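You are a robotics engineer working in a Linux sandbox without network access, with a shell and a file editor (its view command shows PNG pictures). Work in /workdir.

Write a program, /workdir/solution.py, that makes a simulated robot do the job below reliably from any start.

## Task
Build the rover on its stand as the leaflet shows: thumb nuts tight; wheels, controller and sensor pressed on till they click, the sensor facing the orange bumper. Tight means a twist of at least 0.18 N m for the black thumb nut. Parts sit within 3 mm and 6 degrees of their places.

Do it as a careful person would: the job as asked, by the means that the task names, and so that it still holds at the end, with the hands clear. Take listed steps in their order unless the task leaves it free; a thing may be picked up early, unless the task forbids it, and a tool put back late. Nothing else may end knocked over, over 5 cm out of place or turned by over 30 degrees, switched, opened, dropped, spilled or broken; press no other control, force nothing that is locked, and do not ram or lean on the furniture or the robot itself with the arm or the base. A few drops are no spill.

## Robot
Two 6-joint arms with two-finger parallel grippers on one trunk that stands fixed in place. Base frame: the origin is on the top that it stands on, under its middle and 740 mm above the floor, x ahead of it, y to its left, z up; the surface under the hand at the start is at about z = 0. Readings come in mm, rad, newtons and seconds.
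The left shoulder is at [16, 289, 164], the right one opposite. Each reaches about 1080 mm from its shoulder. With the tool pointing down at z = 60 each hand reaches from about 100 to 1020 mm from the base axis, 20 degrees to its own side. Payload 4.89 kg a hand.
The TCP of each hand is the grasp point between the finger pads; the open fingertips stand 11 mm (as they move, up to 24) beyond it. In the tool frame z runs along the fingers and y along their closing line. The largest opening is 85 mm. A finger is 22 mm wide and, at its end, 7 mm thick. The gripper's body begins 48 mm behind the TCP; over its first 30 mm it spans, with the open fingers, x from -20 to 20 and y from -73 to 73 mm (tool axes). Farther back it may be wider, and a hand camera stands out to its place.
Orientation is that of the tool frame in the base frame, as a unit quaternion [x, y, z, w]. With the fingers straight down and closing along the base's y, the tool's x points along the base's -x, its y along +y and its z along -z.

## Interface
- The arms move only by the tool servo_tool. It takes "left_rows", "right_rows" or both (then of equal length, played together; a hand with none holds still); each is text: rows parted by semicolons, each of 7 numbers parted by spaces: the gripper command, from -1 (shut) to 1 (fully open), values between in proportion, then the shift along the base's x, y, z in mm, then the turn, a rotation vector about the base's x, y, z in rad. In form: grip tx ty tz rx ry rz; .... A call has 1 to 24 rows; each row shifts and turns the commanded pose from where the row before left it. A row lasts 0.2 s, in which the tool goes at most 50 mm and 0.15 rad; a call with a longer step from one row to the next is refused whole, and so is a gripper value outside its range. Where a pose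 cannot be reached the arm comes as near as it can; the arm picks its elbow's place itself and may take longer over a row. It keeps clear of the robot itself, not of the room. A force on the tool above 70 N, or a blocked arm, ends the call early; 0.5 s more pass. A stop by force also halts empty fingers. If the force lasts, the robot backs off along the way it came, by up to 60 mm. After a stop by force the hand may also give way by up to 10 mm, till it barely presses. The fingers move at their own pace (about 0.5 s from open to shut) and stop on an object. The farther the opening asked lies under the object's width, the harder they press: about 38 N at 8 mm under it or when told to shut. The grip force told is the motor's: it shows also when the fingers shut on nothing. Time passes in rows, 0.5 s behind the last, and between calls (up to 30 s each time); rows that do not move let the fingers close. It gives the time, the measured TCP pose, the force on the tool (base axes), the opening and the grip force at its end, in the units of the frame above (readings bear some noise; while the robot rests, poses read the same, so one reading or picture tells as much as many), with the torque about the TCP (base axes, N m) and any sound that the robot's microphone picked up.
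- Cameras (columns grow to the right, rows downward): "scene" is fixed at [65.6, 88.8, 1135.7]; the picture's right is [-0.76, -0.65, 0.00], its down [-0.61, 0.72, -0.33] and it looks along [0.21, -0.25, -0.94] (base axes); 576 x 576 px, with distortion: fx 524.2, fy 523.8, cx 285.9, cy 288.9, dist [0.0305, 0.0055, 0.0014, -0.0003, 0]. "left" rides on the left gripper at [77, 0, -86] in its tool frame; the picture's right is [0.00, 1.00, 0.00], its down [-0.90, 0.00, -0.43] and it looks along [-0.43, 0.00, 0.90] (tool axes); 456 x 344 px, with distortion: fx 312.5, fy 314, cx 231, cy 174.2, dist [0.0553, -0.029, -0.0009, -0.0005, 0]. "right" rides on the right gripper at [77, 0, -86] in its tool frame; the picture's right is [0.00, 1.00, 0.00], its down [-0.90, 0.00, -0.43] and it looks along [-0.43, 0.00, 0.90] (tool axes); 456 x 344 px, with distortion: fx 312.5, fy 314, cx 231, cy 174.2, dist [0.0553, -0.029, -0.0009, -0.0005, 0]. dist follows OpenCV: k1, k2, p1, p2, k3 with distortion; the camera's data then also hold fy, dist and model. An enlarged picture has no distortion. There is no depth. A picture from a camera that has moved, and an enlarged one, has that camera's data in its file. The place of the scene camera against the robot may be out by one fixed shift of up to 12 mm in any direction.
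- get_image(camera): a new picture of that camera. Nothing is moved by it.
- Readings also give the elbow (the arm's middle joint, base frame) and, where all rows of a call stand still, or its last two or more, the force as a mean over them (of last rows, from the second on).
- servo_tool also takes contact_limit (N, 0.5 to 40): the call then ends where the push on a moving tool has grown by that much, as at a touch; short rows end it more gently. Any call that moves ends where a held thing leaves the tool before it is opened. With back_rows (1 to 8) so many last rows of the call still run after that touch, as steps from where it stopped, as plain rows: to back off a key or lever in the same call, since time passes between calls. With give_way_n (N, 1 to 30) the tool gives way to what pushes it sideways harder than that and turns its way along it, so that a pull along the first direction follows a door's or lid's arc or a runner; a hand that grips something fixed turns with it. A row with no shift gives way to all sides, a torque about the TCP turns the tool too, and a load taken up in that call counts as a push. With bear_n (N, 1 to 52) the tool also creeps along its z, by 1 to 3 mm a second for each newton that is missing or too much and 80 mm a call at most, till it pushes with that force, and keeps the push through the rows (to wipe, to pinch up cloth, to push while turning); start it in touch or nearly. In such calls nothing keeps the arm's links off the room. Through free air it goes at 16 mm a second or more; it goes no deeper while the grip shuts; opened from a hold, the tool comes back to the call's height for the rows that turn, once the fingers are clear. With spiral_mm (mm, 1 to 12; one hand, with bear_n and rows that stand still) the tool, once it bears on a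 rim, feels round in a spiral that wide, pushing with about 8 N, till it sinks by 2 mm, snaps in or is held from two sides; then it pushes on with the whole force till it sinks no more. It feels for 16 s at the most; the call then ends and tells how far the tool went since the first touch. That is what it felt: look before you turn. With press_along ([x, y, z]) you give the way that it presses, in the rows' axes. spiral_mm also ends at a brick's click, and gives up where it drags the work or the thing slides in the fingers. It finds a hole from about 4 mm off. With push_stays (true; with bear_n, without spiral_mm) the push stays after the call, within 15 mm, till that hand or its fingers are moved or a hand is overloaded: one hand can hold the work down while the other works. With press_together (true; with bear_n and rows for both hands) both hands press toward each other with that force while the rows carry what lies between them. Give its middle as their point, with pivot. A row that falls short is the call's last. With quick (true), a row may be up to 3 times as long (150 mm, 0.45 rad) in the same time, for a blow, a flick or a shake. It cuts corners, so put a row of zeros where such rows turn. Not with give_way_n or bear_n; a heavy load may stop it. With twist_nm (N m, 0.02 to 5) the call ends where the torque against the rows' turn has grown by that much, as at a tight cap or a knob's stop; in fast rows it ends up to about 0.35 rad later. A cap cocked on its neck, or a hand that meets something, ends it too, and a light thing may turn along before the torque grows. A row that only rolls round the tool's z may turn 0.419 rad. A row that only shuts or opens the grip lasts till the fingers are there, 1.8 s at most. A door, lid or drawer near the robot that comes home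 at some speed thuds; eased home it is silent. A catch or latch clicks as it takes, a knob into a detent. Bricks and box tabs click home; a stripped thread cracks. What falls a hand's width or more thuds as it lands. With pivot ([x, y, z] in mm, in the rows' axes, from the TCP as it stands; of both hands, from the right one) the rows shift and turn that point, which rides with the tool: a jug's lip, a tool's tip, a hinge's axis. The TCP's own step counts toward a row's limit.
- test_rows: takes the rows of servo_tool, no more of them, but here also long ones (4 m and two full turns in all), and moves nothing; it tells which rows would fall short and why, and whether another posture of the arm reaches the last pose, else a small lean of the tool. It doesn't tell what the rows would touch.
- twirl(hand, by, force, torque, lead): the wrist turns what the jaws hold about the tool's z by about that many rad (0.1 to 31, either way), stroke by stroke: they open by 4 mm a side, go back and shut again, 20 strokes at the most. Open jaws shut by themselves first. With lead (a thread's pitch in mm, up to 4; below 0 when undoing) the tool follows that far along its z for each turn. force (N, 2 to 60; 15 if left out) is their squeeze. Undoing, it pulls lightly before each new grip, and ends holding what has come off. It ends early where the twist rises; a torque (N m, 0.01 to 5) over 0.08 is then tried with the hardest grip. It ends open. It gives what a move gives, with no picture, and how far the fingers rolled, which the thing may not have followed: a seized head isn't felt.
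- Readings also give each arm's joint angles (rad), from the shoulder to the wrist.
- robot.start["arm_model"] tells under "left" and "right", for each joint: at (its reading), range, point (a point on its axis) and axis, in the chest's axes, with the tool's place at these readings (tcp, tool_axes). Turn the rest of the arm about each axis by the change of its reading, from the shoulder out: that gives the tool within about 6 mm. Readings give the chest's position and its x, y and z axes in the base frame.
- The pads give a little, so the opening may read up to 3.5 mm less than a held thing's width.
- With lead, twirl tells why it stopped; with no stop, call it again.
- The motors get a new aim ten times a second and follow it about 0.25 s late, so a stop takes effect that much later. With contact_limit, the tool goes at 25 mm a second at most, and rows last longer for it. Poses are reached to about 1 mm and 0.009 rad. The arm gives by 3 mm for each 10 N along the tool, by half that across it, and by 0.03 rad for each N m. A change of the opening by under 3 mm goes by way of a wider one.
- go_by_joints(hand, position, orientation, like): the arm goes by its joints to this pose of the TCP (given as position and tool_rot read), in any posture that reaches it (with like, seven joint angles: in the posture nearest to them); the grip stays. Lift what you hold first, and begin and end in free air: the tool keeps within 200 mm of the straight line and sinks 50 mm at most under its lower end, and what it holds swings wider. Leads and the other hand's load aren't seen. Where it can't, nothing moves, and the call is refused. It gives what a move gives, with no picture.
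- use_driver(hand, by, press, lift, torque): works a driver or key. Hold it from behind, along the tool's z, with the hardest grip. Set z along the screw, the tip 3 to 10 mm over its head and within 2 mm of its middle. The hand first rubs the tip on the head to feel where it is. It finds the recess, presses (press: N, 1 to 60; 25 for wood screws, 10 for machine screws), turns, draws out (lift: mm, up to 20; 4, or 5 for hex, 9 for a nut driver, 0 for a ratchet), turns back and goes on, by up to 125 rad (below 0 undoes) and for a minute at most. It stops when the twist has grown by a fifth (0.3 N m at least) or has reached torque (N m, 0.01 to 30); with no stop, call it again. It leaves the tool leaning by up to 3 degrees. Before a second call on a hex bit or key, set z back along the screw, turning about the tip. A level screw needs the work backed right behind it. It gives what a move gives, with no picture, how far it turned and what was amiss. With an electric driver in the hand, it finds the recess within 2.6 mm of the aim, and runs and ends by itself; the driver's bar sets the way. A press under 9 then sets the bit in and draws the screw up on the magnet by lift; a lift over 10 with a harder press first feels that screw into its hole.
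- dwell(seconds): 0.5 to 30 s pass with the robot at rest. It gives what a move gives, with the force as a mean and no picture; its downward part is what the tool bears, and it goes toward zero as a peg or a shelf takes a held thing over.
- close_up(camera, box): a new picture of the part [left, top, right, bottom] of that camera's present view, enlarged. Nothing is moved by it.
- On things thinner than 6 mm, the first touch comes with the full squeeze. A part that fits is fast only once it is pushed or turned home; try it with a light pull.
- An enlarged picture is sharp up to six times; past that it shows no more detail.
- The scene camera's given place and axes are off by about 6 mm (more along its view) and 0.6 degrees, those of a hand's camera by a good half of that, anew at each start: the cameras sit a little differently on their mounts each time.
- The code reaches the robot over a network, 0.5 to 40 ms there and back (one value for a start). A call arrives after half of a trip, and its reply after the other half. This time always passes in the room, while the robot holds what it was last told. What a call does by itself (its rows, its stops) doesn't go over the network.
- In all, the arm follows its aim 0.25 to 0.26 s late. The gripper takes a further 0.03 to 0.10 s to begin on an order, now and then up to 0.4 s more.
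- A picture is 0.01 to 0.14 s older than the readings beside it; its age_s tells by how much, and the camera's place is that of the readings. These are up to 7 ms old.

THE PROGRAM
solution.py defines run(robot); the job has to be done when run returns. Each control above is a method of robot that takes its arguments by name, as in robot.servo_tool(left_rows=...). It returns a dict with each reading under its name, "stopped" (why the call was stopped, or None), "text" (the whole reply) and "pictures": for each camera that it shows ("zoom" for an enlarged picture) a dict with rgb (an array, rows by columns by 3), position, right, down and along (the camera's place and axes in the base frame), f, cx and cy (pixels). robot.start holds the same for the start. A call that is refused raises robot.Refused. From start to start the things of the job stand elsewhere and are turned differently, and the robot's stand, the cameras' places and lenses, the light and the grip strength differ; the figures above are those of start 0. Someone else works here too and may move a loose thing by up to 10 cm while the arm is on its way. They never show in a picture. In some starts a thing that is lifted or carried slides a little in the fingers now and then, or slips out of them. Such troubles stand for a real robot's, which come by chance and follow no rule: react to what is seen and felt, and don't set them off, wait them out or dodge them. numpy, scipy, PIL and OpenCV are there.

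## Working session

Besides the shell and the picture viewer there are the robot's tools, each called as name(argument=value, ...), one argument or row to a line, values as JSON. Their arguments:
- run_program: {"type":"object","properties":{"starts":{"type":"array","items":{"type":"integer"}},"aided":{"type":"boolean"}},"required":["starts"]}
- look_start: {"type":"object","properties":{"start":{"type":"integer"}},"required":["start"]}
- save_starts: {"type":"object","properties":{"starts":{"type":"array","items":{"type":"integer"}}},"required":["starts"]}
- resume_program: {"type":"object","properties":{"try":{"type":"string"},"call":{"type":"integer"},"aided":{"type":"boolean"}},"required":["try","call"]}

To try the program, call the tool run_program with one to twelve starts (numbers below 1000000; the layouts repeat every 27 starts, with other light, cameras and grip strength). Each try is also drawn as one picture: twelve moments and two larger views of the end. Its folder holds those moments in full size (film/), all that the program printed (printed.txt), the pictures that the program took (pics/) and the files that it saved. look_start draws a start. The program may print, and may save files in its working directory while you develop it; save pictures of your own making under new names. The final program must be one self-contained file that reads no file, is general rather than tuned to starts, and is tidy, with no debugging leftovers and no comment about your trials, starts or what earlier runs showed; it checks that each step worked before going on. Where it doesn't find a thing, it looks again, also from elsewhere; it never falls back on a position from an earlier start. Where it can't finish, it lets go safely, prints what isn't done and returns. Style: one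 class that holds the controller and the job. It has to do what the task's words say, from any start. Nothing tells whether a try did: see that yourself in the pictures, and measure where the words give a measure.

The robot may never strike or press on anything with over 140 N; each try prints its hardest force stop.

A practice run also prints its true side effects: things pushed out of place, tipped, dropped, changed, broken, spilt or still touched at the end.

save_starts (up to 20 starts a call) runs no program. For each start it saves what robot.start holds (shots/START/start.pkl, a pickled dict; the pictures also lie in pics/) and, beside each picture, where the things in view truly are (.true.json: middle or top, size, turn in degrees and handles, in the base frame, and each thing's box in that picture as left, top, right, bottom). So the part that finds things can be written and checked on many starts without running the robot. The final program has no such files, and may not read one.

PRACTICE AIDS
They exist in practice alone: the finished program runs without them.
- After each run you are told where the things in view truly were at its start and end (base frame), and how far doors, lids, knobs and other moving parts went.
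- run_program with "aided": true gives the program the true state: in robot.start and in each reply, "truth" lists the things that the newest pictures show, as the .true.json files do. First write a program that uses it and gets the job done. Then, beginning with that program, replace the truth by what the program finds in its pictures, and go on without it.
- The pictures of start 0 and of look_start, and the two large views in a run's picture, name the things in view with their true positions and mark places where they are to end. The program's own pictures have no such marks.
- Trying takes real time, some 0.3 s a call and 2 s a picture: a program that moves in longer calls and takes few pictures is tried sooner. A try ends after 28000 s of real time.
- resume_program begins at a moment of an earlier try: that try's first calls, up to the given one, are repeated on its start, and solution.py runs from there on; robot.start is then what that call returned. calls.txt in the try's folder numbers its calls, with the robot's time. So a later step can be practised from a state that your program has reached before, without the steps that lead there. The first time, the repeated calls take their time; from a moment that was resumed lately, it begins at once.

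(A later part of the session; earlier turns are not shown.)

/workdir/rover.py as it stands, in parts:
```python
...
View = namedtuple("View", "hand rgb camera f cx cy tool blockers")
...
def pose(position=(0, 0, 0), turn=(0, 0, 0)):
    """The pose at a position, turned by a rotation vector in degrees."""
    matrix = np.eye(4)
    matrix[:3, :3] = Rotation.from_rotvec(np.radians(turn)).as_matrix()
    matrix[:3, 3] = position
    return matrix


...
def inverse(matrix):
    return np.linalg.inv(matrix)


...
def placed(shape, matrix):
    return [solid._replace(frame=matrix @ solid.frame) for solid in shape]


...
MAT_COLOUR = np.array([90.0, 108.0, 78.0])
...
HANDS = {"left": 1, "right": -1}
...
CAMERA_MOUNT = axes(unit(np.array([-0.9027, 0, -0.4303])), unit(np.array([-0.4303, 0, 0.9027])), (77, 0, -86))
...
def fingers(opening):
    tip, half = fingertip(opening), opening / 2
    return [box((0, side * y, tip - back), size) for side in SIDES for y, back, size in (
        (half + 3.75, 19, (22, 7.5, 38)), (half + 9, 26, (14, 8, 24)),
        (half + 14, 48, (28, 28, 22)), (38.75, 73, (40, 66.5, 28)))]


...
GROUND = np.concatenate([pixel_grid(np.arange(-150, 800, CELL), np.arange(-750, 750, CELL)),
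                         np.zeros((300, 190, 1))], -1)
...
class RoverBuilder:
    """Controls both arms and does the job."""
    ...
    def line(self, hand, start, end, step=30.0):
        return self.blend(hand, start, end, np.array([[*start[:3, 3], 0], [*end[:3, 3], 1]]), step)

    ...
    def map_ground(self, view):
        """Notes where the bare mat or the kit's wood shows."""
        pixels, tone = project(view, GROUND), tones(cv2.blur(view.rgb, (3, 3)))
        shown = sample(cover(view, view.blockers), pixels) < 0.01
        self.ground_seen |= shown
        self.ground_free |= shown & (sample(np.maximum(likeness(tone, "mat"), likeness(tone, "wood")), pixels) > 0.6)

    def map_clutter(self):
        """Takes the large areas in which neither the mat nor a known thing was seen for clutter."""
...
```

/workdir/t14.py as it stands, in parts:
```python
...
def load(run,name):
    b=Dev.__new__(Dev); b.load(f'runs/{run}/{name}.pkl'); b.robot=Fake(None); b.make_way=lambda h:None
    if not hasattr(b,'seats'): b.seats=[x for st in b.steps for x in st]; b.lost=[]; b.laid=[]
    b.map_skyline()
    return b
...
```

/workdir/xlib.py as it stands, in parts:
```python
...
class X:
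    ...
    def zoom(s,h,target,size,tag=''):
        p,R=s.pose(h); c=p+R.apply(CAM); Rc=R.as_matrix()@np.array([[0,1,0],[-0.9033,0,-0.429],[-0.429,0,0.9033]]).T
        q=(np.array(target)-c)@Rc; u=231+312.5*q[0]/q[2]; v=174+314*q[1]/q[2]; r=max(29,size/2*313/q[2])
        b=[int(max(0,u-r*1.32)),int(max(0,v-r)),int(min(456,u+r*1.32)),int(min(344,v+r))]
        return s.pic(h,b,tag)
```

run_program(
  starts=[20,21,22,23,24,25,26],
)

```text
start 20: the program ran to its end; ended at 1430 s after 954 calls; force stops 0; side effects: none; picture: runs/032_start20/film.png
truly, at the start (base frame, mm): yellow gear motor middle [239.0, -7.0, 11.0], turned -25.0 degrees; yellow gear motor middle [119.0, 45.0, 11.0], turned 178.0 degrees; yellow gear motor middle [334.0, -206.0, 11.0], turned 39.0 degrees; yellow gear motor middle [245.0, -293.0, 11.0], turned -160.0 degrees; blue battery pack middle [439.0, 259.0, 10.0], turned 122.0 degrees; wooden deck middle [494.0, -406.0, 26.0], turned 84.0 degrees; white spacer middle [394.0, 134.0, 12.0], turned 85.0 degrees; white spacer middle [410.0, -155.0, 12.0], turned 61.0 degrees; white spacer middle [448.0, -12.0, 12.0], turned 95.0 degrees; white spacer middle [337.0, 201.0, 12.0], turned -9.0 degrees; rover wheel middle [249.0, 166.0, 34.0], turned 23.0 degrees; rover wheel middle [225.0, 221.0, 34.0], turned -157.0 degrees; rover wheel middle [293.0, -400.0, 34.0], turned -11.0 degrees; rover wheel middle [282.0, -459.0, 34.0], turned 169.0 degrees; black thumb nut middle [455.0, -225.0, 9.0], turned -147.0 degrees; black thumb nut middle [374.0, -283.0, 9.0], turned 81.0 degrees
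truly, at the end (base frame, mm): blue battery pack middle [300.0, -100.0, 54.0], turned 90.0 degrees; wooden deck middle [301.0, -99.0, 93.0], turned -90.0 degrees; white spacer middle [211.0, -65.0, 55.0], turned 61.0 degrees; white spacer middle [389.0, -66.0, 55.0], turned 32.0 degrees; white spacer middle [211.0, -133.0, 55.0], turned 33.0 degrees; rover wheel middle [235.0, -26.0, 54.0], turned 0.0 degrees; rover wheel middle [366.0, -26.0, 54.0], turned -179.0 degrees; rover wheel middle [366.0, -173.0, 54.0], turned -1.0 degrees; rover wheel middle [235.0, -173.0, 54.0], turned 179.0 degrees; black thumb nut middle [389.0, -66.0, 80.0], turned -88.0 degrees; black thumb nut middle [389.0, -134.0, 80.0], turned 152.0 degrees; black thumb nut middle [211.0, -65.0, 80.0], turned 48.0 degrees; black thumb nut middle [211.0, -133.0, 80.0], turned 130.0 degrees; green controller middle [337.0, -99.0, 80.0], turned 90.0 degrees; distance sensor middle [268.0, -99.0, 125.0], turned -90.0 degrees; small stock bin middle [350.0, -630.0, 35.0], turned -90.0 degrees
The rover is built.

start 21: the program ran to its end; ended at 1462 s after 991 calls; force stops 0; side effects: none; picture: runs/032_start21/film.png
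truly, at the start (base frame, mm): yellow gear motor middle [217.0, 85.0, 11.0], turned -9.0 degrees; yellow gear motor middle [277.0, 191.0, 11.0], turned 176.0 degrees; yellow gear motor middle [220.0, -192.0, 11.0], turned -12.0 degrees; yellow gear motor middle [344.0, -290.0, 11.0], turned 142.0 degrees; blue battery pack middle [486.0, 126.0, 10.0], turned 106.0 degrees; wooden deck middle [479.0, -421.0, 26.0], turned -95.0 degrees; white spacer middle [470.0, -47.0, 12.0], turned 21.0 degrees; white spacer middle [184.0, -17.0, 12.0], turned -76.0 degrees; white spacer middle [155.0, -86.0, 12.0], turned 164.0 degrees; white spacer middle [295.0, 140.0, 12.0], turned 52.0 degrees; rover wheel middle [138.0, 195.0, 34.0], turned 9.0 degrees; rover wheel middle [129.0, 254.0, 34.0], turned -171.0 degrees; rover wheel middle [128.0, -200.0, 34.0], turned 8.0 degrees; rover wheel middle [136.0, -259.0, 34.0], turned -172.0 degrees; black thumb nut middle [130.0, 14.0, 9.0], turned -41.0 degrees; black thumb nut middle [393.0, -162.0, 9.0], turned -162.0 degrees
truly, at the end (base frame, mm): blue battery pack middle [300.0, -50.0, 54.0], turned 90.0 degrees; wooden deck middle [300.0, -50.0, 93.0], turned -90.0 degrees; white spacer middle [211.0, -16.0, 55.0], turned 60.0 degrees; rover wheel middle [235.0, 23.0, 54.0], turned 1.0 degrees; rover wheel middle [366.0, 23.0, 54.0], turned 180.0 degrees; rover wheel middle [234.0, -123.0, 54.0], turned -1.0 degrees; rover wheel middle [366.0, -124.0, 54.0], turned 177.0 degrees; black thumb nut middle [389.0, -84.0, 80.0], turned 150.0 degrees; black thumb nut middle [211.0, -16.0, 80.0], turned 104.0 degrees; black thumb nut middle [211.0, -84.0, 80.0], turned 128.0 degrees; black thumb nut middle [389.0, -16.0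, 80.0], turned 114.0 degrees; green controller middle [336.0, -50.0, 80.0], turned -90.0 degrees; distance sensor middle [268.0, -50.0, 125.0], turned -90.0 degrees; small stock bin middle [350.0, -580.0, 35.0], turned -90.0 degrees; small stock bin middle [350.0, 480.0, 35.0], turned -90.0 degrees
A spacer is not where it should be; looking for it.
The rover is built.

start 22: the program ran to its end; ended at 9838 s after 7508 calls; force stops 10, the hardest at 105 N; side effects: rover bin2 was pushed out of place; picture: runs/032_start22/film.png
truly, at the start (base frame, mm): yellow gear motor middle [304.0, 61.0, 11.0], turned -11.0 degrees; yellow gear motor middle [127.0, 56.0, 11.0], turned -154.0 degrees; yellow gear motor middle [214.0, -182.0, 11.0], turned 13.0 degrees; yellow gear motor middle [291.0, -300.0, 11.0], turned -157.0 degrees; blue battery pack middle [460.0, 183.0, 10.0], turned -98.0 degrees; wooden deck middle [397.0, -416.0, 26.0], turned -95.0 degrees; white spacer middle [402.0, -223.0, 12.0], turned -39.0 degrees; white spacer middle [211.0, 284.0, 12.0], turned -13.0 degrees; white spacer middle [484.0, 238.0, 12.0], turned 98.0 degrees; white spacer middle [188.0, 109.0, 12.0], turned 152.0 degrees; rover wheel middle [141.0, 206.0, 34.0], turned 16.0 degrees; rover wheel middle [125.0, 264.0, 34.0], turned -164.0 degrees; rover wheel middle [194.0, -309.0, 15.0], turned 5.0 degrees; rover wheel middle [202.0, -366.0, 19.0], turned -137.0 degrees; black thumb nut middle [174.0, -496.0, 9.0], turned 19.0 degrees; black thumb nut middle [157.0, -33.0, 9.0], turned -89.0 degrees
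truly, at the end (base frame, mm): blue battery pack middle [127.0, 96.0, 28.0], turned -54.0 degrees; wooden deck middle [123.0, 99.0, 67.0], turned -54.0 degrees; white spacer middle [219.0, 122.0, 40.0], turned 165.0 degrees; rover wheel middle [327.0, 116.0, 28.0], turned 0.0 degrees; rover wheel middle [125.0, 266.0, 34.0], turned -165.0 degrees; rover wheel middle [323.0, 32.0, 28.0], turned 91.0 degrees; black thumb nut middle [176.0, 177.0, 56.0], turned 76.0 degrees; black thumb nut middle [216.0, 123.0, 64.0], turned -161.0 degrees; black thumb nut middle [73.0, 17.0, 53.0], turned -135.0 degrees; black thumb nut middle [33.0, 72.0, 44.0], turned -163.0 degrees; green controller middle [277.0, 255.0, 9.0], turned 28.0 degrees; distance sensor middle [394.0, 247.0, 14.0], turned -18.0 degrees; small stock bin middle [455.0, -572.0, 35.0], turned -135.0 degrees; small stock bin middle [350.0, 480.0, 35.0], turned -90.0 degrees
A motor is not where it should be; looking for it.
A motor is not where it should be; looking for it.
A wheel is not where it should be; looking for it.
A wheel is not where it should be; looking for it.
A wheel is not where it should be; looking for it.
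A wheel is not where it should be; looking for it.
A wheel is not where it should be; looking for it.
A wheel is not where it should be; looking for it.
A wheel is not where it should be; looking for it.
Not done: front right wheel, rear left wheel, rear right wheel, controller, sensor.

start 23: the program ran to its end; ended at 1596 s after 1086 calls; force stops 0; side effects: rover bin2 was pushed out of place; picture: runs/032_start23/film.png
truly, at the start (base frame, mm): yellow gear motor middle [316.0, 59.0, 11.0], turned -22.0 degrees; yellow gear motor middle [347.0, 139.0, 11.0], turned 169.0 degrees; yellow gear motor middle [155.0, -83.0, 11.0], turned 32.0 degrees; yellow gear motor middle [222.0, -265.0, 11.0], turned -171.0 degrees; blue battery pack middle [8.0, 298.0, 10.0], turned 132.0 degrees; wooden deck middle [519.0, -398.0, 26.0], turned 129.0 degrees; white spacer middle [174.0, 371.0, 12.0], turned 63.0 degrees; white spacer middle [29.0, 67.0, 12.0], turned 73.0 degrees; white spacer middle [380.0, 293.0, 12.0], turned 100.0 degrees; white spacer middle [241.0, 231.0, 12.0], turned 109.0 degrees; rover wheel middle [317.0, 219.0, 34.0], turned 14.0 degrees; rover wheel middle [303.0, 277.0, 34.0], turned -166.0 degrees; rover wheel middle [267.0, -355.0, 34.0], turned 9.0 degrees; rover wheel middle [277.0, -415.0, 34.0], turned -171.0 degrees; black thumb nut middle [78.0, -27.0, 9.0], turned -79.0 degrees; black thumb nut middle [227.0, -199.0, 9.0], turned -163.0 degrees
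truly, at the end (base frame, mm): wooden deck middle [300.0, -50.0, 93.0], turned -90.0 degrees; rover wheel middle [235.0, 24.0, 54.0], turned 0.0 degrees; rover wheel middle [234.0, -123.0, 54.0], turned 0.0 degrees; rover wheel middle [366.0, 23.0, 54.0], turned 179.0 degrees; rover wheel middle [365.0, -124.0, 54.0], turned 179.0 degrees; black thumb nut middle [389.0, -84.0, 80.0], turned 70.0 degrees; black thumb nut middle [389.0, -16.0, 80.0], turned -135.0 degrees; black thumb nut middle [211.0, -84.0, 80.0], turned 144.0 degrees; black thumb nut middle [211.0, -16.0, 80.0], turned -166.0 degrees; green controller middle [336.0, -50.0, 80.0], turned 90.0 degrees; distance sensor middle [267.0, -50.0, 125.0], turned -90.0 degrees; small stock bin middle [455.0, -566.0, 35.0], turned -128.0 degrees; small stock bin middle [350.0, 480.0, 35.0], turned -90.0 degrees
A controller is not where it should be; looking for it.
The rover is built.

start 24: the program ran to its end; ended at 1465 s after 950 calls; force stops 0; side effects: none; picture: runs/032_start24/film.png
truly, at the start (base frame, mm): yellow gear motor middle [84.0, 79.0, 11.0], turned 4.0 degrees; yellow gear motor middle [184.0, 151.0, 11.0], turned 179.0 degrees; yellow gear motor middle [77.0, -60.0, 11.0], turned -8.0 degrees; yellow gear motor middle [116.0, -186.0, 11.0], turned -150.0 degrees; blue battery pack middle [288.0, 314.0, 10.0], turned 96.0 degrees; wooden deck middle [479.0, -346.0, 26.0], turned 174.0 degrees; white spacer middle [434.0, 218.0, 12.0], turned -47.0 degrees; white spacer middle [203.0, 438.0, 12.0], turned -136.0 degrees; white spacer middle [470.0, 134.0, 12.0], turned -20.0 degrees; rover wheel middle [73.0, 188.0, 34.0], turned -9.0 degrees; rover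 wheel middle [199.0, -277.0, 34.0], turned 13.0 degrees; rover wheel middle [212.0, -336.0, 34.0], turned -167.0 degrees; black thumb nut middle [430.0, 18.0, 9.0], turned 63.0 degrees; black thumb nut middle [299.0, -372.0, 9.0], turned -23.0 degrees; black thumb nut middle [53.0, -253.0, 9.0], turned 79.0 degrees; black thumb nut middle [390.0, -152.0, 9.0], turned -77.0 degrees
truly, at the end (base frame, mm): wooden deck middle [251.0, 0.0, 93.0], turned -90.0 degrees; white spacer middle [162.0, 34.0, 55.0], turned -170.0 degrees; white spacer middle [162.0, -34.0, 55.0], turned 105.0 degrees; rover wheel middle [185.0, 74.0, 54.0], turned 0.0 degrees; rover wheel middle [316.0, 73.0, 54.0], turned 180.0 degrees; rover wheel middle [185.0, -73.0, 54.0], turned -1.0 degrees; rover wheel middle [316.0, -74.0, 54.0], turned 178.0 degrees; black thumb nut middle [162.0, 34.0, 80.0], turned 4.0 degrees; black thumb nut middle [339.0, -34.0, 80.0], turned 10.0 degrees; black thumb nut middle [340.0, 34.0, 80.0], turned -98.0 degrees; black thumb nut middle [161.0, -34.0, 80.0], turned -115.0 degrees; green controller middle [287.0, 0.0, 80.0], turned -90.0 degrees; distance sensor middle [218.0, 0.0, 125.0], turned -90.0 degrees; small stock bin middle [300.0, -530.0, 35.0], turned -90.0 degrees; small stock bin middle [300.0, 530.0, 35.0], turned -90.0 degrees
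The rover is built.

start 25: the program ran to its end; ended at 1574 s after 1097 calls; force stops 0; side effects: none; picture: runs/032_start25/film.png
truly, at the start (base frame, mm): yellow gear motor middle [206.0, 49.0, 11.0], turned -30.0 degrees; yellow gear motor middle [322.0, 176.0, 11.0], turned 171.0 degrees; yellow gear motor middle [116.0, -55.0, 11.0], turned 10.0 degrees; yellow gear motor middle [203.0, -122.0, 11.0], turned 165.0 degrees; blue battery pack middle [516.0, 323.0, 10.0], turned 58.0 degrees; wooden deck middle [384.0, -282.0, 26.0], turned 3.0 degrees; white spacer middle [318.0, 95.0, 12.0], turned 117.0 degrees; white spacer middle [360.0, 33.0, 12.0], turned -140.0 degrees; white spacer middle [129.0, 277.0, 12.0], turned -7.0 degrees; white spacer middle [403.0, 118.0, 12.0], turned 157.0 degrees; rover wheel middle [291.0, 252.0, 34.0], turned -2.0 degrees; rover wheel middle [293.0, 312.0, 34.0], turned 178.0 degrees; rover wheel middle [238.0, -309.0, 34.0], turned -3.0 degrees; rover wheel middle [234.0, -369.0, 34.0], turned 177.0 degrees; black thumb nut middle [109.0, -155.0, 9.0], turned 90.0 degrees; black thumb nut middle [201.0, -187.0, 9.0], turned 150.0 degrees
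truly, at the end (base frame, mm): blue battery pack middle [299.0, -51.0, 54.0], turned 90.0 degrees; wooden deck middle [300.0, -50.0, 93.0], turned -90.0 degrees; rover wheel middle [234.0, -123.0, 54.0], turned 180.0 degrees; rover wheel middle [235.0, 23.0, 54.0], turned -180.0 degrees; rover wheel middle [365.0, -123.0, 54.0], turned -1.0 degrees; rover wheel middle [366.0, 23.0, 54.0], turned -1.0 degrees; black thumb nut middle [389.0, -84.0, 80.0], turned -1.0 degrees; black thumb nut middle [211.0, -16.0, 80.0], turned 106.0 degrees; black thumb nut middle [389.0, -16.0, 80.0], turned 121.0 degrees; black thumb nut middle [211.0, -84.0, 80.0], turned 49.0 degrees; green controller middle [336.0, -50.0, 80.0], turned 90.0 degrees; distance sensor middle [268.0, -50.0, 125.0], turned -90.0 degrees; small stock bin middle [350.0, -580.0, 35.0], turned -90.0 degrees; small stock bin middle [350.0, 480.0, 35.0], turned -90.0 degrees
A motor is not where it should be; looking for it.
A spacer is not where it should be; looking for it.
A sensor is not where it should be; looking for it.
The rover is built.

start 26: the program ran to its end; ended at 1493 s after 1059 calls; force stops 0; side effects: none; picture: runs/032_start26/film.png
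truly, at the start (base frame, mm): yellow gear motor middle [173.0, 32.0, 11.0], turned -5.0 degrees; yellow gear motor middle [195.0, 213.0, 11.0], turned 170.0 degrees; yellow gear motor middle [240.0, -73.0, 11.0], turned -2.0 degrees; yellow gear motor middle [220.0, -158.0, 11.0], turned 166.0 degrees; blue battery pack middle [324.0, 225.0, 10.0], turned 93.0 degrees; wooden deck middle [464.0, -342.0, 26.0], turned 96.0 degrees; white spacer middle [331.0, -140.0, 12.0], turned -13.0 degrees; white spacer middle [112.0, 35.0, 12.0], turned -163.0 degrees; white spacer middle [447.0, 110.0, 12.0], turned 26.0 degrees; white spacer middle [69.0, 30.0, 12.0], turned 83.0 degrees; rover wheel middle [283.0, 306.0, 34.0], turned 19.0 degrees; rover wheel middle [263.0, 363.0, 34.0], turned -161.0 degrees; rover wheel middle [239.0, -324.0, 34.0], turned -25.0 degrees; rover wheel middle [213.0, -378.0, 34.0], turned 155.0 degrees; black thumb nut middle [109.0, -91.0, 9.0], turned 148.0 degrees; black thumb nut middle [390.0, 129.0, 9.0], turned 29.0 degrees
truly, at the end (base frame, mm): wooden deck middle [301.0, 0.0, 93.0], turned -90.0 degrees; rover wheel middle [234.0, 73.0, 54.0], turned 1.0 degrees; rover wheel middle [235.0, -73.0, 54.0], turned 1.0 degrees; rover wheel middle [366.0, -73.0, 54.0], turned 0.0 degrees; rover wheel middle [366.0, 73.0, 54.0], turned -1.0 degrees; black thumb nut middle [211.0, 34.0, 80.0], turned 87.0 degrees; black thumb nut middle [389.0, -34.0, 80.0], turned -49.0 degrees; black thumb nut middle [211.0, -34.0, 80.0], turned -120.0 degrees; black thumb nut middle [389.0, 34.0, 80.0], turned 24.0 degrees; green controller middle [337.0, 1.0, 80.0], turned 90.0 degrees; distance sensor middle [268.0, 0.0, 125.0], turned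 -90.0 degrees; small stock bin middle [350.0, 530.0, 35.0], turned -90.0 degrees; small stock bin middle [350.0, -530.0, 35.0], turned -90.0 degrees
A nut is not where it should be; looking for it.
The rover is built.
```

View /workdir/runs/032_start22/film.png

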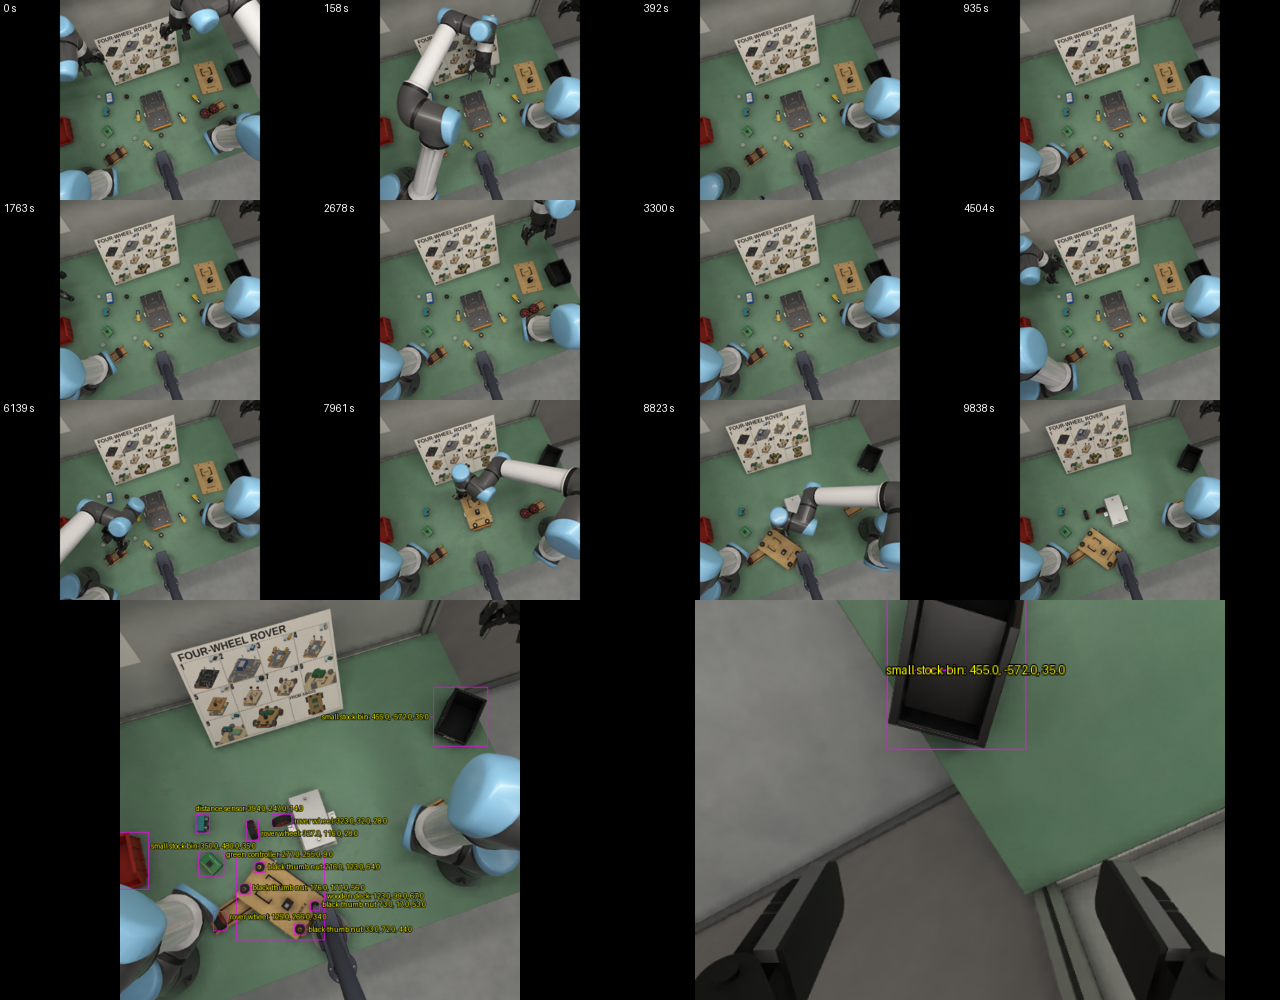

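View /workdir/runs/032_start23/film.png

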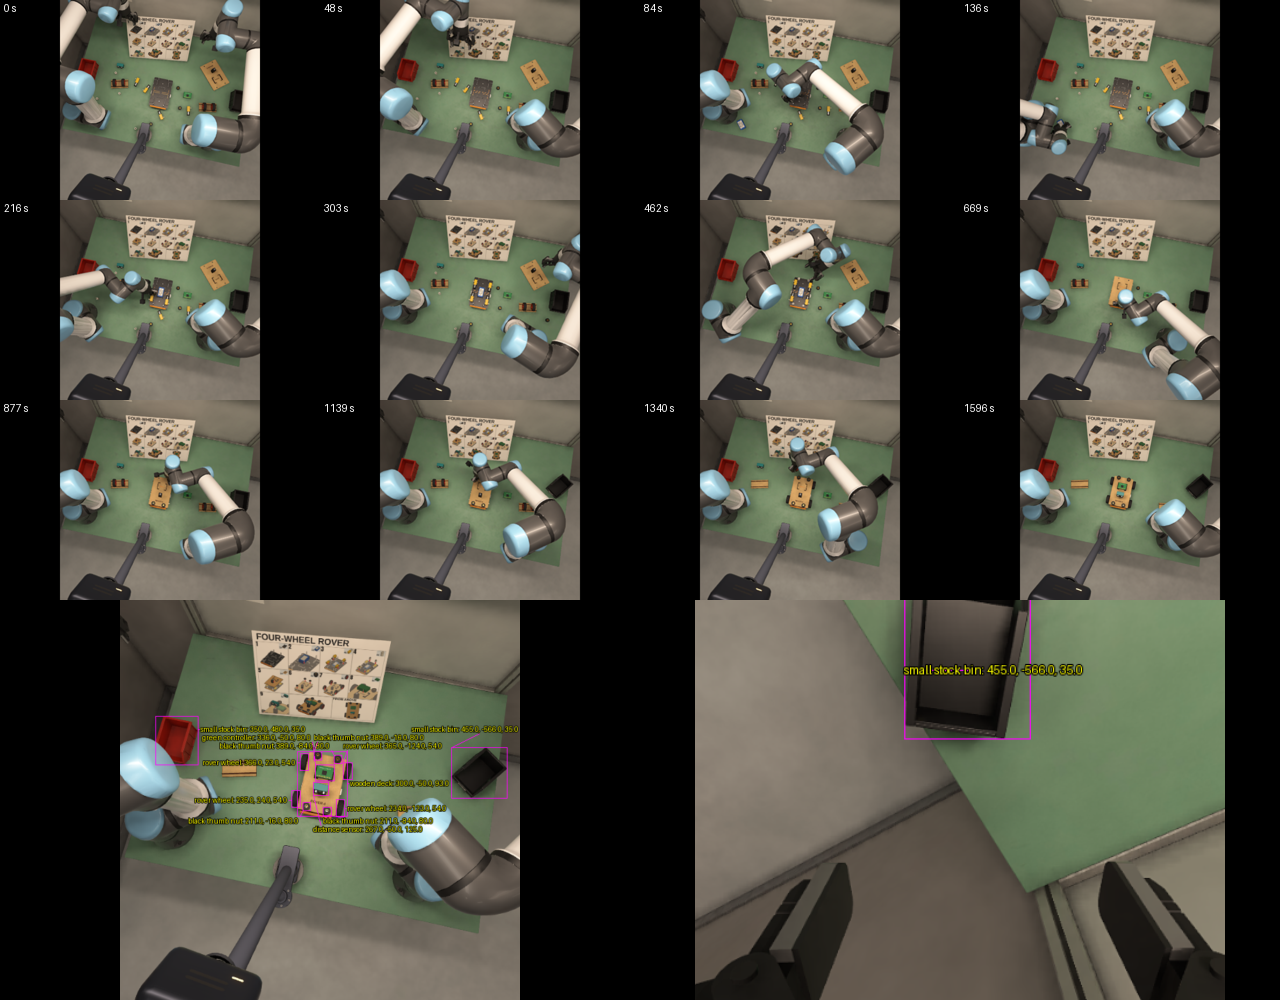

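```bash
cd /workdir; ls runs/032_start23 runs/032_start23/film; ls runs/032_start23/pics | wc -l; head -40 runs/032_start23/calls.txt | cut -c1-200
```

```text
runs/032_start23:
calls.txt
film
film.png
pics
printed.txt
solution.py

runs/032_start23/film:
00_0s.png
01_48s.png
02_84s.png
03_136s.png
04_216s.png
05_303s.png
06_462s.png
07_669s.png
08_877s.png
09_1139s.png
10_1340s.png
11_1596s.png
622
1 1.6 s servo_tool
2 2.7 s servo_tool
3 3.9 s servo_tool
4 4.6 s servo_tool
5 7.1 s servo_tool
6 7.3 s test_rows
7 9.8 s servo_tool
8 9.9 s close_up
9 10.3 s test_rows
10 12.8 s servo_tool
11 13.8 s dwell
12 13.9 s close_up
13 14.2 s test_rows
14 16.6 s servo_tool
15 17.6 s dwell
16 17.6 s close_up
17 18.0 s test_rows
18 19.9 s servo_tool
19 20.9 s dwell
20 21.0 s close_up
21 21.3 s test_rows
22 24.2 s servo_tool
23 25.3 s dwell
24 25.3 s close_up
25 25.7 s test_rows
26 28.0 s servo_tool
27 29.1 s dwell
28 29.1 s close_up
29 29.4 s test_rows
30 31.8 s servo_tool
31 32.8 s dwell
32 32.8 s close_up
33 33.2 s test_rows
34 36.3 s servo_tool
35 37.4 s dwell
36 37.4 s close_up
37 38.0 s test_rows
38 40.7 s servo_tool
39 40.8 s close_up
40 41.1 s close_up
```

```bash
cd /workdir && ls runs/032_start23/pics | head -8; cat runs/032_start23/pics/$(ls runs/032_start23/pics | grep json | sed -n 100p); awk '$2>877 && $2<1139' runs/032_start23/calls.txt | awk '{printf "%s:%s:%s ", $1,$2,substr($4,1,2)}'; cat mont.py t14.py t44.py
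```

```text
000_left.json
000_left.png
000_right.json
000_right.png
000_scene.json
000_scene.png
009_zoom.json
009_zoom.png
{"position": [-82.4, 214.1, 65.3], "right": [-0.6692, 0.7431, 0.0012], "down": [0.4213, 0.378, 0.8245], "along": [0.6122, 0.5522, -0.5659], "f": 1058.4, "cx": 226.1, "cy": -17.2, "age_s": 0.046}632:877.4:se 633:877.5:cl 634:878.8:se 635:878.9:cl 636:879.6:se 637:879.7:cl 638:880.4:se 639:881.5:dw 640:881.5:cl 641:950.7:tw 642:1004.3:tw 643:1005.5:se 644:1007.1:se 645:1008.2:se 646:1008.3:cl 647:1009.7:te 648:1009.9:te 649:1013.2:se 650:1014.3:dw 651:1014.3:cl 652:1015.8:se 653:1018.3:se 654:1018.4:cl 655:1019.1:se 656:1020.2:dw 657:1020.2:cl 658:1021.2:se 659:1022.3:se 660:1022.5:te 661:1025.1:se 662:1026.1:dw 663:1026.2:cl 664:1027.6:se 665:1028.5:se 666:1030.1:se 667:1030.5:te 668:1030.7:te 669:1033.6:se 670:1034.6:dw 671:1034.7:cl 672:1036.2:se 673:1038.7:se 674:1038.7:cl 675:1039.7:se 676:1040.9:se 677:1041.1:te 678:1046.4:se 679:1048.0:se 680:1049.0:dw 681:1049.0:cl 682:1049.2:cl 683:1050.3:se 684:1051.4:dw 685:1051.4:cl 686:1052.2:se 687:1053.2:dw 688:1053.2:cl 689:1054.0:se 690:1055.0:dw 691:1055.1:cl 692:1055.8:se 693:1056.9:dw 694:1056.9:cl 695:1057.9:se 696:1058.6:se 697:1064.0:se 698:1064.0:cl 699:1065.4:se 700:1065.4:cl 701:1066.2:se 702:1066.2:cl 703:1067.0:se 704:1068.0:dw 705:1068.1:cl 706:1068.8:se 707:1069.9:dw 708:1069.9:cl 709:1138.9:tw import sys, cv2, numpy as np
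def mont(files, out, cols=2, h=None):
    ims=[cv2.imread(f) if isinstance(f,str) else f for f in files]
    if h: ims=[cv2.resize(i,(int(i.shape[1]*h/i.shape[0]),h),interpolation=cv2.INTER_AREA) for i in ims]
    H=max(i.shape[0] for i in ims); W=max(i.shape[1] for i in ims)
    rows=(len(ims)+cols-1)//cols
    M=np.zeros((rows*H,cols*W,3),np.uint8)
    for k,i in enumerate(ims):
        M[k//cols*H:k//cols*H+i.shape[0],k%cols*W:k%cols*W+i.shape[1]]=i
    cv2.imwrite(out,M)
if __name__=='__main__':
    mont(sys.argv[4:],sys.argv[1],int(sys.argv[2]),int(sys.argv[3]) or None)
from dev import *
import time
class Fake:
    class Refused(Exception): pass
    def __init__(s,st): s.start=st
    def test_rows(s,**k): return {'text':''}
def load(run,name):
    b=Dev.__new__(Dev); b.load(f'runs/{run}/{name}.pkl'); b.robot=Fake(None); b.make_way=lambda h:None
    if not hasattr(b,'seats'): b.seats=[x for st in b.steps for x in st]; b.lost=[]; b.laid=[]
    b.map_skyline()
    return b
if __name__=='__main__':
    b=load('021_start11','step0')
    m=min(b.loose('motor'),key=lambda p:length(p.pose[:3,3]-(257,120,11))); 
    views,kind,old=pickle.load(open('runs/021_start11/loc6.pkl','rb')); m.pose=levelled('motor',old.pose)
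    t=time.time(); print(b.plan_mounting(b.seats[4],[m])); print(time.time()-t); b.plan_clearing([m]); print(time.time()-t)
    b=load('021_start0','step3')
    for kind,seat in (('nut',10),('wheel',14),('spacer',5),('sensor',19),('controller',18),('battery',0),('motor',1)):
      if not b.loose(kind):
        for s in b.seats:
            if s.kind==kind: s.part.seat=None; s.part.pose=shifted(resting(kind,Z),(0,900,0)); s.part=None
      for up in STABLE_UPS[kind]:
        p=b.loose(kind)[0]; keep=p.pose; p.pose=shifted(resting(kind,up,40),(400,-300,0)); t=time.time(); print(kind,up)
        if not b.plan_mounting(b.seats[seat],[p]):
            pl=b.plan_clearing([p]); print('    ->',pl.target[2,:3] if pl else None)
        print('   %.1fs'%(time.time()-t)); p.pose=keep
      if kind=='controller': b=load('021_start0','survey')
from t14 import *
b=load('030_start17','survey')
im=np.zeros(GROUND.shape[:2]+(3,),np.uint8); im[b.ground_seen]=(90,90,90); im[b.ground_free]=(60,160,60); im[b.clutter>0]+=np.array((0,0,90),np.uint8)
im=cv2.resize(im,None,fx=3,fy=3,interpolation=cv2.INTER_NEAREST)
for x in (-100,0,300,600): cv2.line(im,(int((x+150)/5*3),0),(int((x+150)/5*3),900),(255,255,255),1)
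for y in (-420,0,420): cv2.circle(im,(int(((60 if y else 0)+150)/5*3),int((y+750)/5*3)),8,(0,255,255),1)
cv2.imwrite('tmp/a.png',cv2.rotate(im[::-1],cv2.ROTATE_90_COUNTERCLOCKWISE))
```

```bash
cd /workdir && python3 - <<'E'
import json,glob,os
fs=sorted(glob.glob('runs/032_start23/pics/*zoom.json'),key=lambda f:int(os.path.basename(f).split('_')[0]))
print(len(fs),[os.path.basename(f).split('_')[0] for f in fs][-130:-60])
for f in fs:
    n=int(os.path.basename(f).split('_')[0])
    if 640<=n<=690: d=json.load(open(f)); print(n,d['position'],d['along'],d['down'],d['f'])
E
```

```text
308 ['617', '618', '621', '624', '628', '630', '633', '636', '639', '642', '650', '659', '662', '665', '671', '672', '675', '678', '681', '686', '688', '690', '693', '701', '706', '709', '712', '718', '726', '729', '736', '737', '740', '743', '746', '749', '754', '756', '758', '761', '764', '771', '778', '781', '784', '791', '792', '795', '798', '801', '804', '813', '818', '821', '824', '827', '830', '836', '837', '841', '844', '847', '850', '855', '861', '864', '870', '871', '874', '877']
642 [158.9, 43.2, 190.2] [0.2809, -0.3304, -0.9011] [0.5799, -0.6898, 0.4337] 1058.4
650 [141.5, -55.2, 255.4] [0.3786, 0.2185, -0.8994] [0.7844, 0.44, 0.4371] 1142.8
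659 [154.5, -45.3, 202.4] [-0.4176, 0.1016, -0.903] [-0.8769, 0.2152, 0.4298] 1220.8
662 [152.9, -45.8, 115.0] [-0.4179, 0.1009, -0.9029] [-0.8768, 0.2153, 0.4298] 1058.4
665 [153.0, -45.4, 115.3] [-0.4185, 0.0976, -0.903] [-0.8788, 0.2075, 0.4297] 1058.4
671 [438.3, -143.5, 201.9] [-0.2774, 0.3312, -0.9019] [-0.5727, 0.6968, 0.432] 934.1
672 [438.3, -143.5, 201.9] [-0.2774, 0.3312, -0.9019] [-0.5727, 0.6968, 0.432] 319.0
675 [439.0, -142.4, 193.9] [-0.2773, 0.3312, -0.9019] [-0.5727, 0.6967, 0.4319] 1058.4
678 [435.9, -143.6, 193.3] [-0.2666, 0.3345, -0.9039] [-0.5703, 0.7013, 0.4278] 1058.4
681 [437.3, -142.9, 192.8] [-0.2771, 0.3304, -0.9022] [-0.5726, 0.6973, 0.4312] 1058.4
686 [364.7, -10.8, 191.0] [0.1329, -0.4042, -0.9049] [0.2827, -0.8597, 0.4255] 1058.4
688 [364.5, -10.9, 191.0] [0.1338, -0.404, -0.9049] [0.2818, -0.8599, 0.4255] 1058.4
690 [364.8, -10.4, 188.7] [0.1382, -0.4093, -0.9019] [0.2725, -0.8597, 0.4319] 1058.4
```

```bash
cd /workdir && cat > pl.py <<'E'
import json,glob,os,sys,numpy as np
sys.path.insert(0,'/workdir')
from rover import *
def pics(run):
    fs=sorted(glob.glob(f'runs/{run}/pics/*zoom.json'),key=lambda f:int(os.path.basename(f).split('_')[0]))
    calls=[l.split() for l in open(f'runs/{run}/calls.txt') if 'close_up' in l]
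    out=[]
    for f,c in zip(fs,calls):
        d=json.load(open(f)); cam=np.eye(4); cam[:3,:3]=np.array([d['right'],d['down'],d['along']]).T; cam[:3,3]=d['position']
        out.append((int(c[0]),float(c[1]),f[:-5]+'.png',cam@inverse(CAMERA_MOUNT),d))
    return out
if __name__=='__main__':
    for n,t,f,tool,d in pics(sys.argv[1]):
        if float(sys.argv[2])<=t<=float(sys.argv[3]): print(n,t,os.path.basename(f),'tcp',tool[:3,3].round(),'z',tool[:3,2].round(2),'x',tool[:3,0].round(2),d['f'])
E
python3 pl.py 032_start23 1000 1060
```

```text
646 1008.3 701_zoom.png tcp [390. -84. 169.] z [-0.01  0.   -1.  ] x [-0.91 -0.42  0.01] 1142.8
651 1014.3 706_zoom.png tcp [ 260. -513.  100.] z [-0.47 -0.18 -0.86] x [-0.81 -0.3   0.5 ] 1241.1
654 1018.4 709_zoom.png tcp [ 220. -527.   26.] z [-0.47 -0.18 -0.86] x [-0.81 -0.3   0.5 ] 1058.4
657 1020.2 712_zoom.png tcp [ 220. -527.   27.] z [-0.47 -0.18 -0.86] x [-0.81 -0.3   0.5 ] 1058.4
663 1026.2 718_zoom.png tcp [ 398. -473.   41.] z [-0.49 -0.13 -0.86] x [-0.83 -0.22  0.51] 928.2
671 1034.7 726_zoom.png tcp [ 390. -476.  113.] z [-0.  0. -1.] x [-0.51  0.86  0.  ] 1220.8
674 1038.7 729_zoom.png tcp [ 388. -475.   29.] z [-0. -0. -1.] x [-0.5   0.87 -0.  ] 1058.4
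681 1049.0 736_zoom.png tcp [389. -15. 112.] z [-0.01  0.01 -1.  ] x [ 0.71 -0.7  -0.01] 928.2
682 1049.2 737_zoom.png tcp [389. -15. 112.] z [-0.01  0.01 -1.  ] x [ 0.71 -0.7  -0.01] 319.0
685 1051.4 740_zoom.png tcp [388. -16. 105.] z [-0.01  0.01 -1.  ] x [ 0.71 -0.7  -0.01] 1058.4
688 1053.2 743_zoom.png tcp [388. -16. 107.] z [ 0.01 -0.   -1.  ] x [ 0.72 -0.69  0.01] 1058.4
691 1055.1 746_zoom.png tcp [388. -15. 107.] z [-0. -0. -1.] x [ 0.72 -0.69  0.  ] 1058.4
694 1056.9 749_zoom.png tcp [388. -17. 106.] z [-0.    0.01 -1.  ] x [ 0.72 -0.7  -0.01] 1058.4
```

```bash
cd /workdir && python3 mont.py tmp/a.png 3 344 runs/032_start23/pics/{706,718,726}_zoom.png runs/032_start23/film/{08_877s,09_1139s}.png && python3 pl.py 032_start23 36 135 | awk '$NF<330'
```

```text
36 37.4 042_zoom.png tcp [300. -49. 230.] z [-0.13  0.22 -0.97] x [-0.49  0.83  0.25] 319.0
39 40.8 045_zoom.png tcp [266.  90. 326.] z [-0.47  0.   -0.88] x [-0.88 -0.    0.47] 319.0
58 48.0 066_zoom.png tcp [466. 101. 332.] z [-0.31  0.01 -0.95] x [-0.95 -0.    0.31] 319.0
63 52.6 071_zoom.png tcp [448. 391. 332.] z [-0.31 -0.   -0.95] x [-0.95  0.    0.31] 319.0
66 56.3 075_zoom.png tcp [259. 299. 325.] z [-0.53  0.   -0.85] x [-0.85 -0.01  0.53] 319.0
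70 60.7 080_zoom.png tcp [167. 159. 323.] z [-0.67  0.   -0.74] x [-0.74 -0.01  0.67] 319.0
78 72.3 090_zoom.png tcp [292. -43. 207.] z [-0.11  0.13 -0.98] x [-0.64  0.75  0.17] 319.0
82 76.1 094_zoom.png tcp [300.  29. 182.] z [-0.  0. -1.] x [-1.  0.  0.] 319.0
86 79.4 099_zoom.png tcp [ 364. -137.  190.] z [-0.5   0.   -0.87] x [-0.87  0.01  0.5 ] 319.0
90 83.8 104_zoom.png tcp [252. -21. 162.] z [-0.15 -0.4  -0.91] x [-0.32 -0.85  0.42] 319.0
94 87.6 108_zoom.png tcp [ 371. -120.  157.] z [-0.    0.34 -0.94] x [-0.   -0.94 -0.34] 319.0
98 91.4 113_zoom.png tcp [315. -65. 194.] z [ 0.06 -0.06 -1.  ] x [ 0.7  -0.71  0.08] 319.0
102 95.9 118_zoom.png tcp [299. -52. 236.] z [-0.13 -0.22 -0.97] x [-0.49 -0.83  0.26] 319.0
105 99.5 121_zoom.png tcp [268. -89. 327.] z [-0.47 -0.   -0.88] x [-0.88  0.    0.47] 319.0
114 104.3 131_zoom.png tcp [467. -99. 333.] z [-0.31  0.   -0.95] x [-0.95  0.    0.31] 319.0
120 109.4 138_zoom.png tcp [ 448. -389.  335.] z [-0.31  0.   -0.95] x [-0.95  0.01  0.31] 319.0
124 113.3 143_zoom.png tcp [ 260. -302.  326.] z [-0.53 -0.   -0.85] x [-0.85  0.    0.53] 319.0
131 117.4 150_zoom.png tcp [ 168. -158.  324.] z [-0.67  0.   -0.74] x [-0.74  0.01  0.67] 319.0
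```

View /workdir/tmp/a.png

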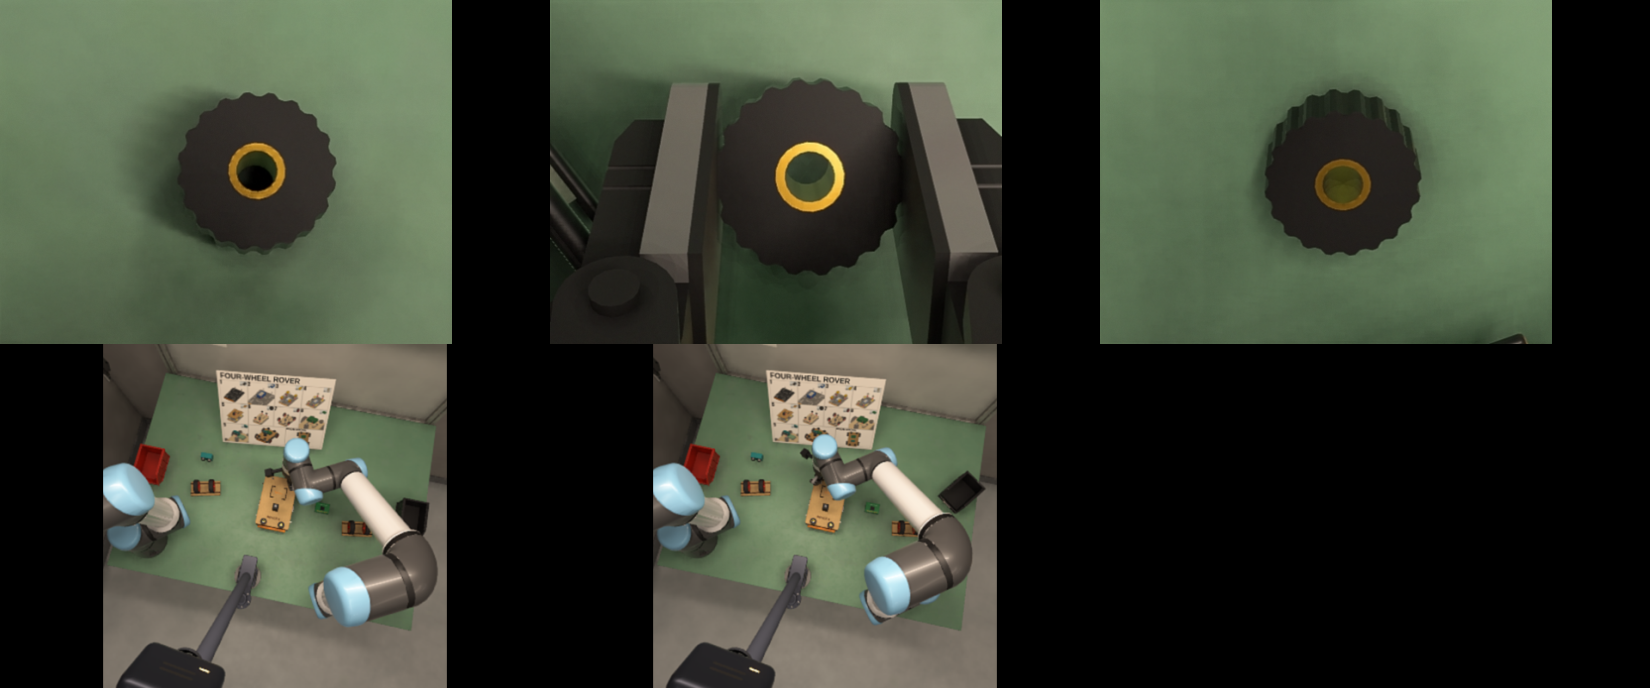

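```bash
cd /workdir && python3 mont.py tmp/b.png 3 344 runs/032_start23/pics/{071,075,080,138,143,150}_zoom.png && cat > t45.py <<'E'
from pl import *
from PIL import Image
def views(run,tmax):
    out=[]; cols={h:[] for h in HANDS}
    for n,t,f,tool,d in pics(run):
        if t>tmax: break
        cam=tool@CAMERA_MOUNT
        if d['f']<330 and abs(cam[2,3]-440)<6 and abs(tool[1,0])<0.05:
            rgb=np.asarray(Image.open(f).convert('RGB'),np.float32); h='left' if cam[1,3]>0 else 'right'
            red, green, blue = rgb.reshape(-1, 3).T
            mat = (green > 1.04 * red) & (green < 1.6 * red) & (green > 1.06 * blue) & (green > 40)
            cols[h].append(np.median(rgb.reshape(-1,3)[mat],0))
            rgb=rgb*(MAT_COLOUR/np.median(cols[h],0)).astype(np.float32)
            out.append(View(h,rgb,cam,d['f'],d['cx']-.5,d['cy']-.5,tool,placed(fingers(85),tool)))
    return out
def draw(b,extra=()):
    im=np.zeros(GROUND.shape[:2]+(3,),np.uint8); im[b.ground_seen]=(90,90,90); im[b.ground_free]=(60,160,60); im[b.clutter>0]+=np.array((0,0,90),np.uint8)
    im=cv2.resize(im,None,fx=3,fy=3,interpolation=cv2.INTER_NEAREST)
    P=lambda x,y:(int((x+150)/5*3),int((y+750)/5*3))
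    for x in (-100,0,300,600): cv2.line(im,P(x,-750),P(x,750),(255,255,255),1)
    for y in (-420,0,420): cv2.circle(im,P(60 if y else 0,y),8,(0,255,255),1)
    for x,y in extra: cv2.circle(im,P(x,y),3,(255,0,255),-1)
    return cv2.rotate(im[::-1],cv2.ROTATE_90_COUNTERCLOCKWISE)
if __name__=='__main__':
    b=RoverBuilder.__new__(RoverBuilder); b.ground_seen=np.zeros(GROUND.shape[:2],bool); b.ground_free=b.ground_seen.copy()
    b.chassis=pose((300,-50,44)); b.parts=[]; b.racks=[]; b.held=None
    for v in views('032_start23',125): b.map_ground(v)
    b.map_clutter(); cv2.imwrite('tmp/a.png',draw(b,[(350,-580),(350,480),(207,-532),(390,-475)]))
E
python3 t45.py; python3 - <<'E'
import json,glob
for f in sorted(glob.glob('/workdir/shots/*/pics/*scene*.true.json'))[:3]+glob.glob('/workdir/shots/*/*scene*.true.json')[:3]:
    d=json.load(open(f)); print(f,[t for t in (d if isinstance(d,list) else d.get('things',d.values())) if 'bin' in str(t)][:2])
E
```

```text
/workdir/shots/0/pics/000_scene.true.json []
/workdir/shots/1/pics/000_scene.true.json []
/workdir/shots/10/pics/000_scene.true.json []
```

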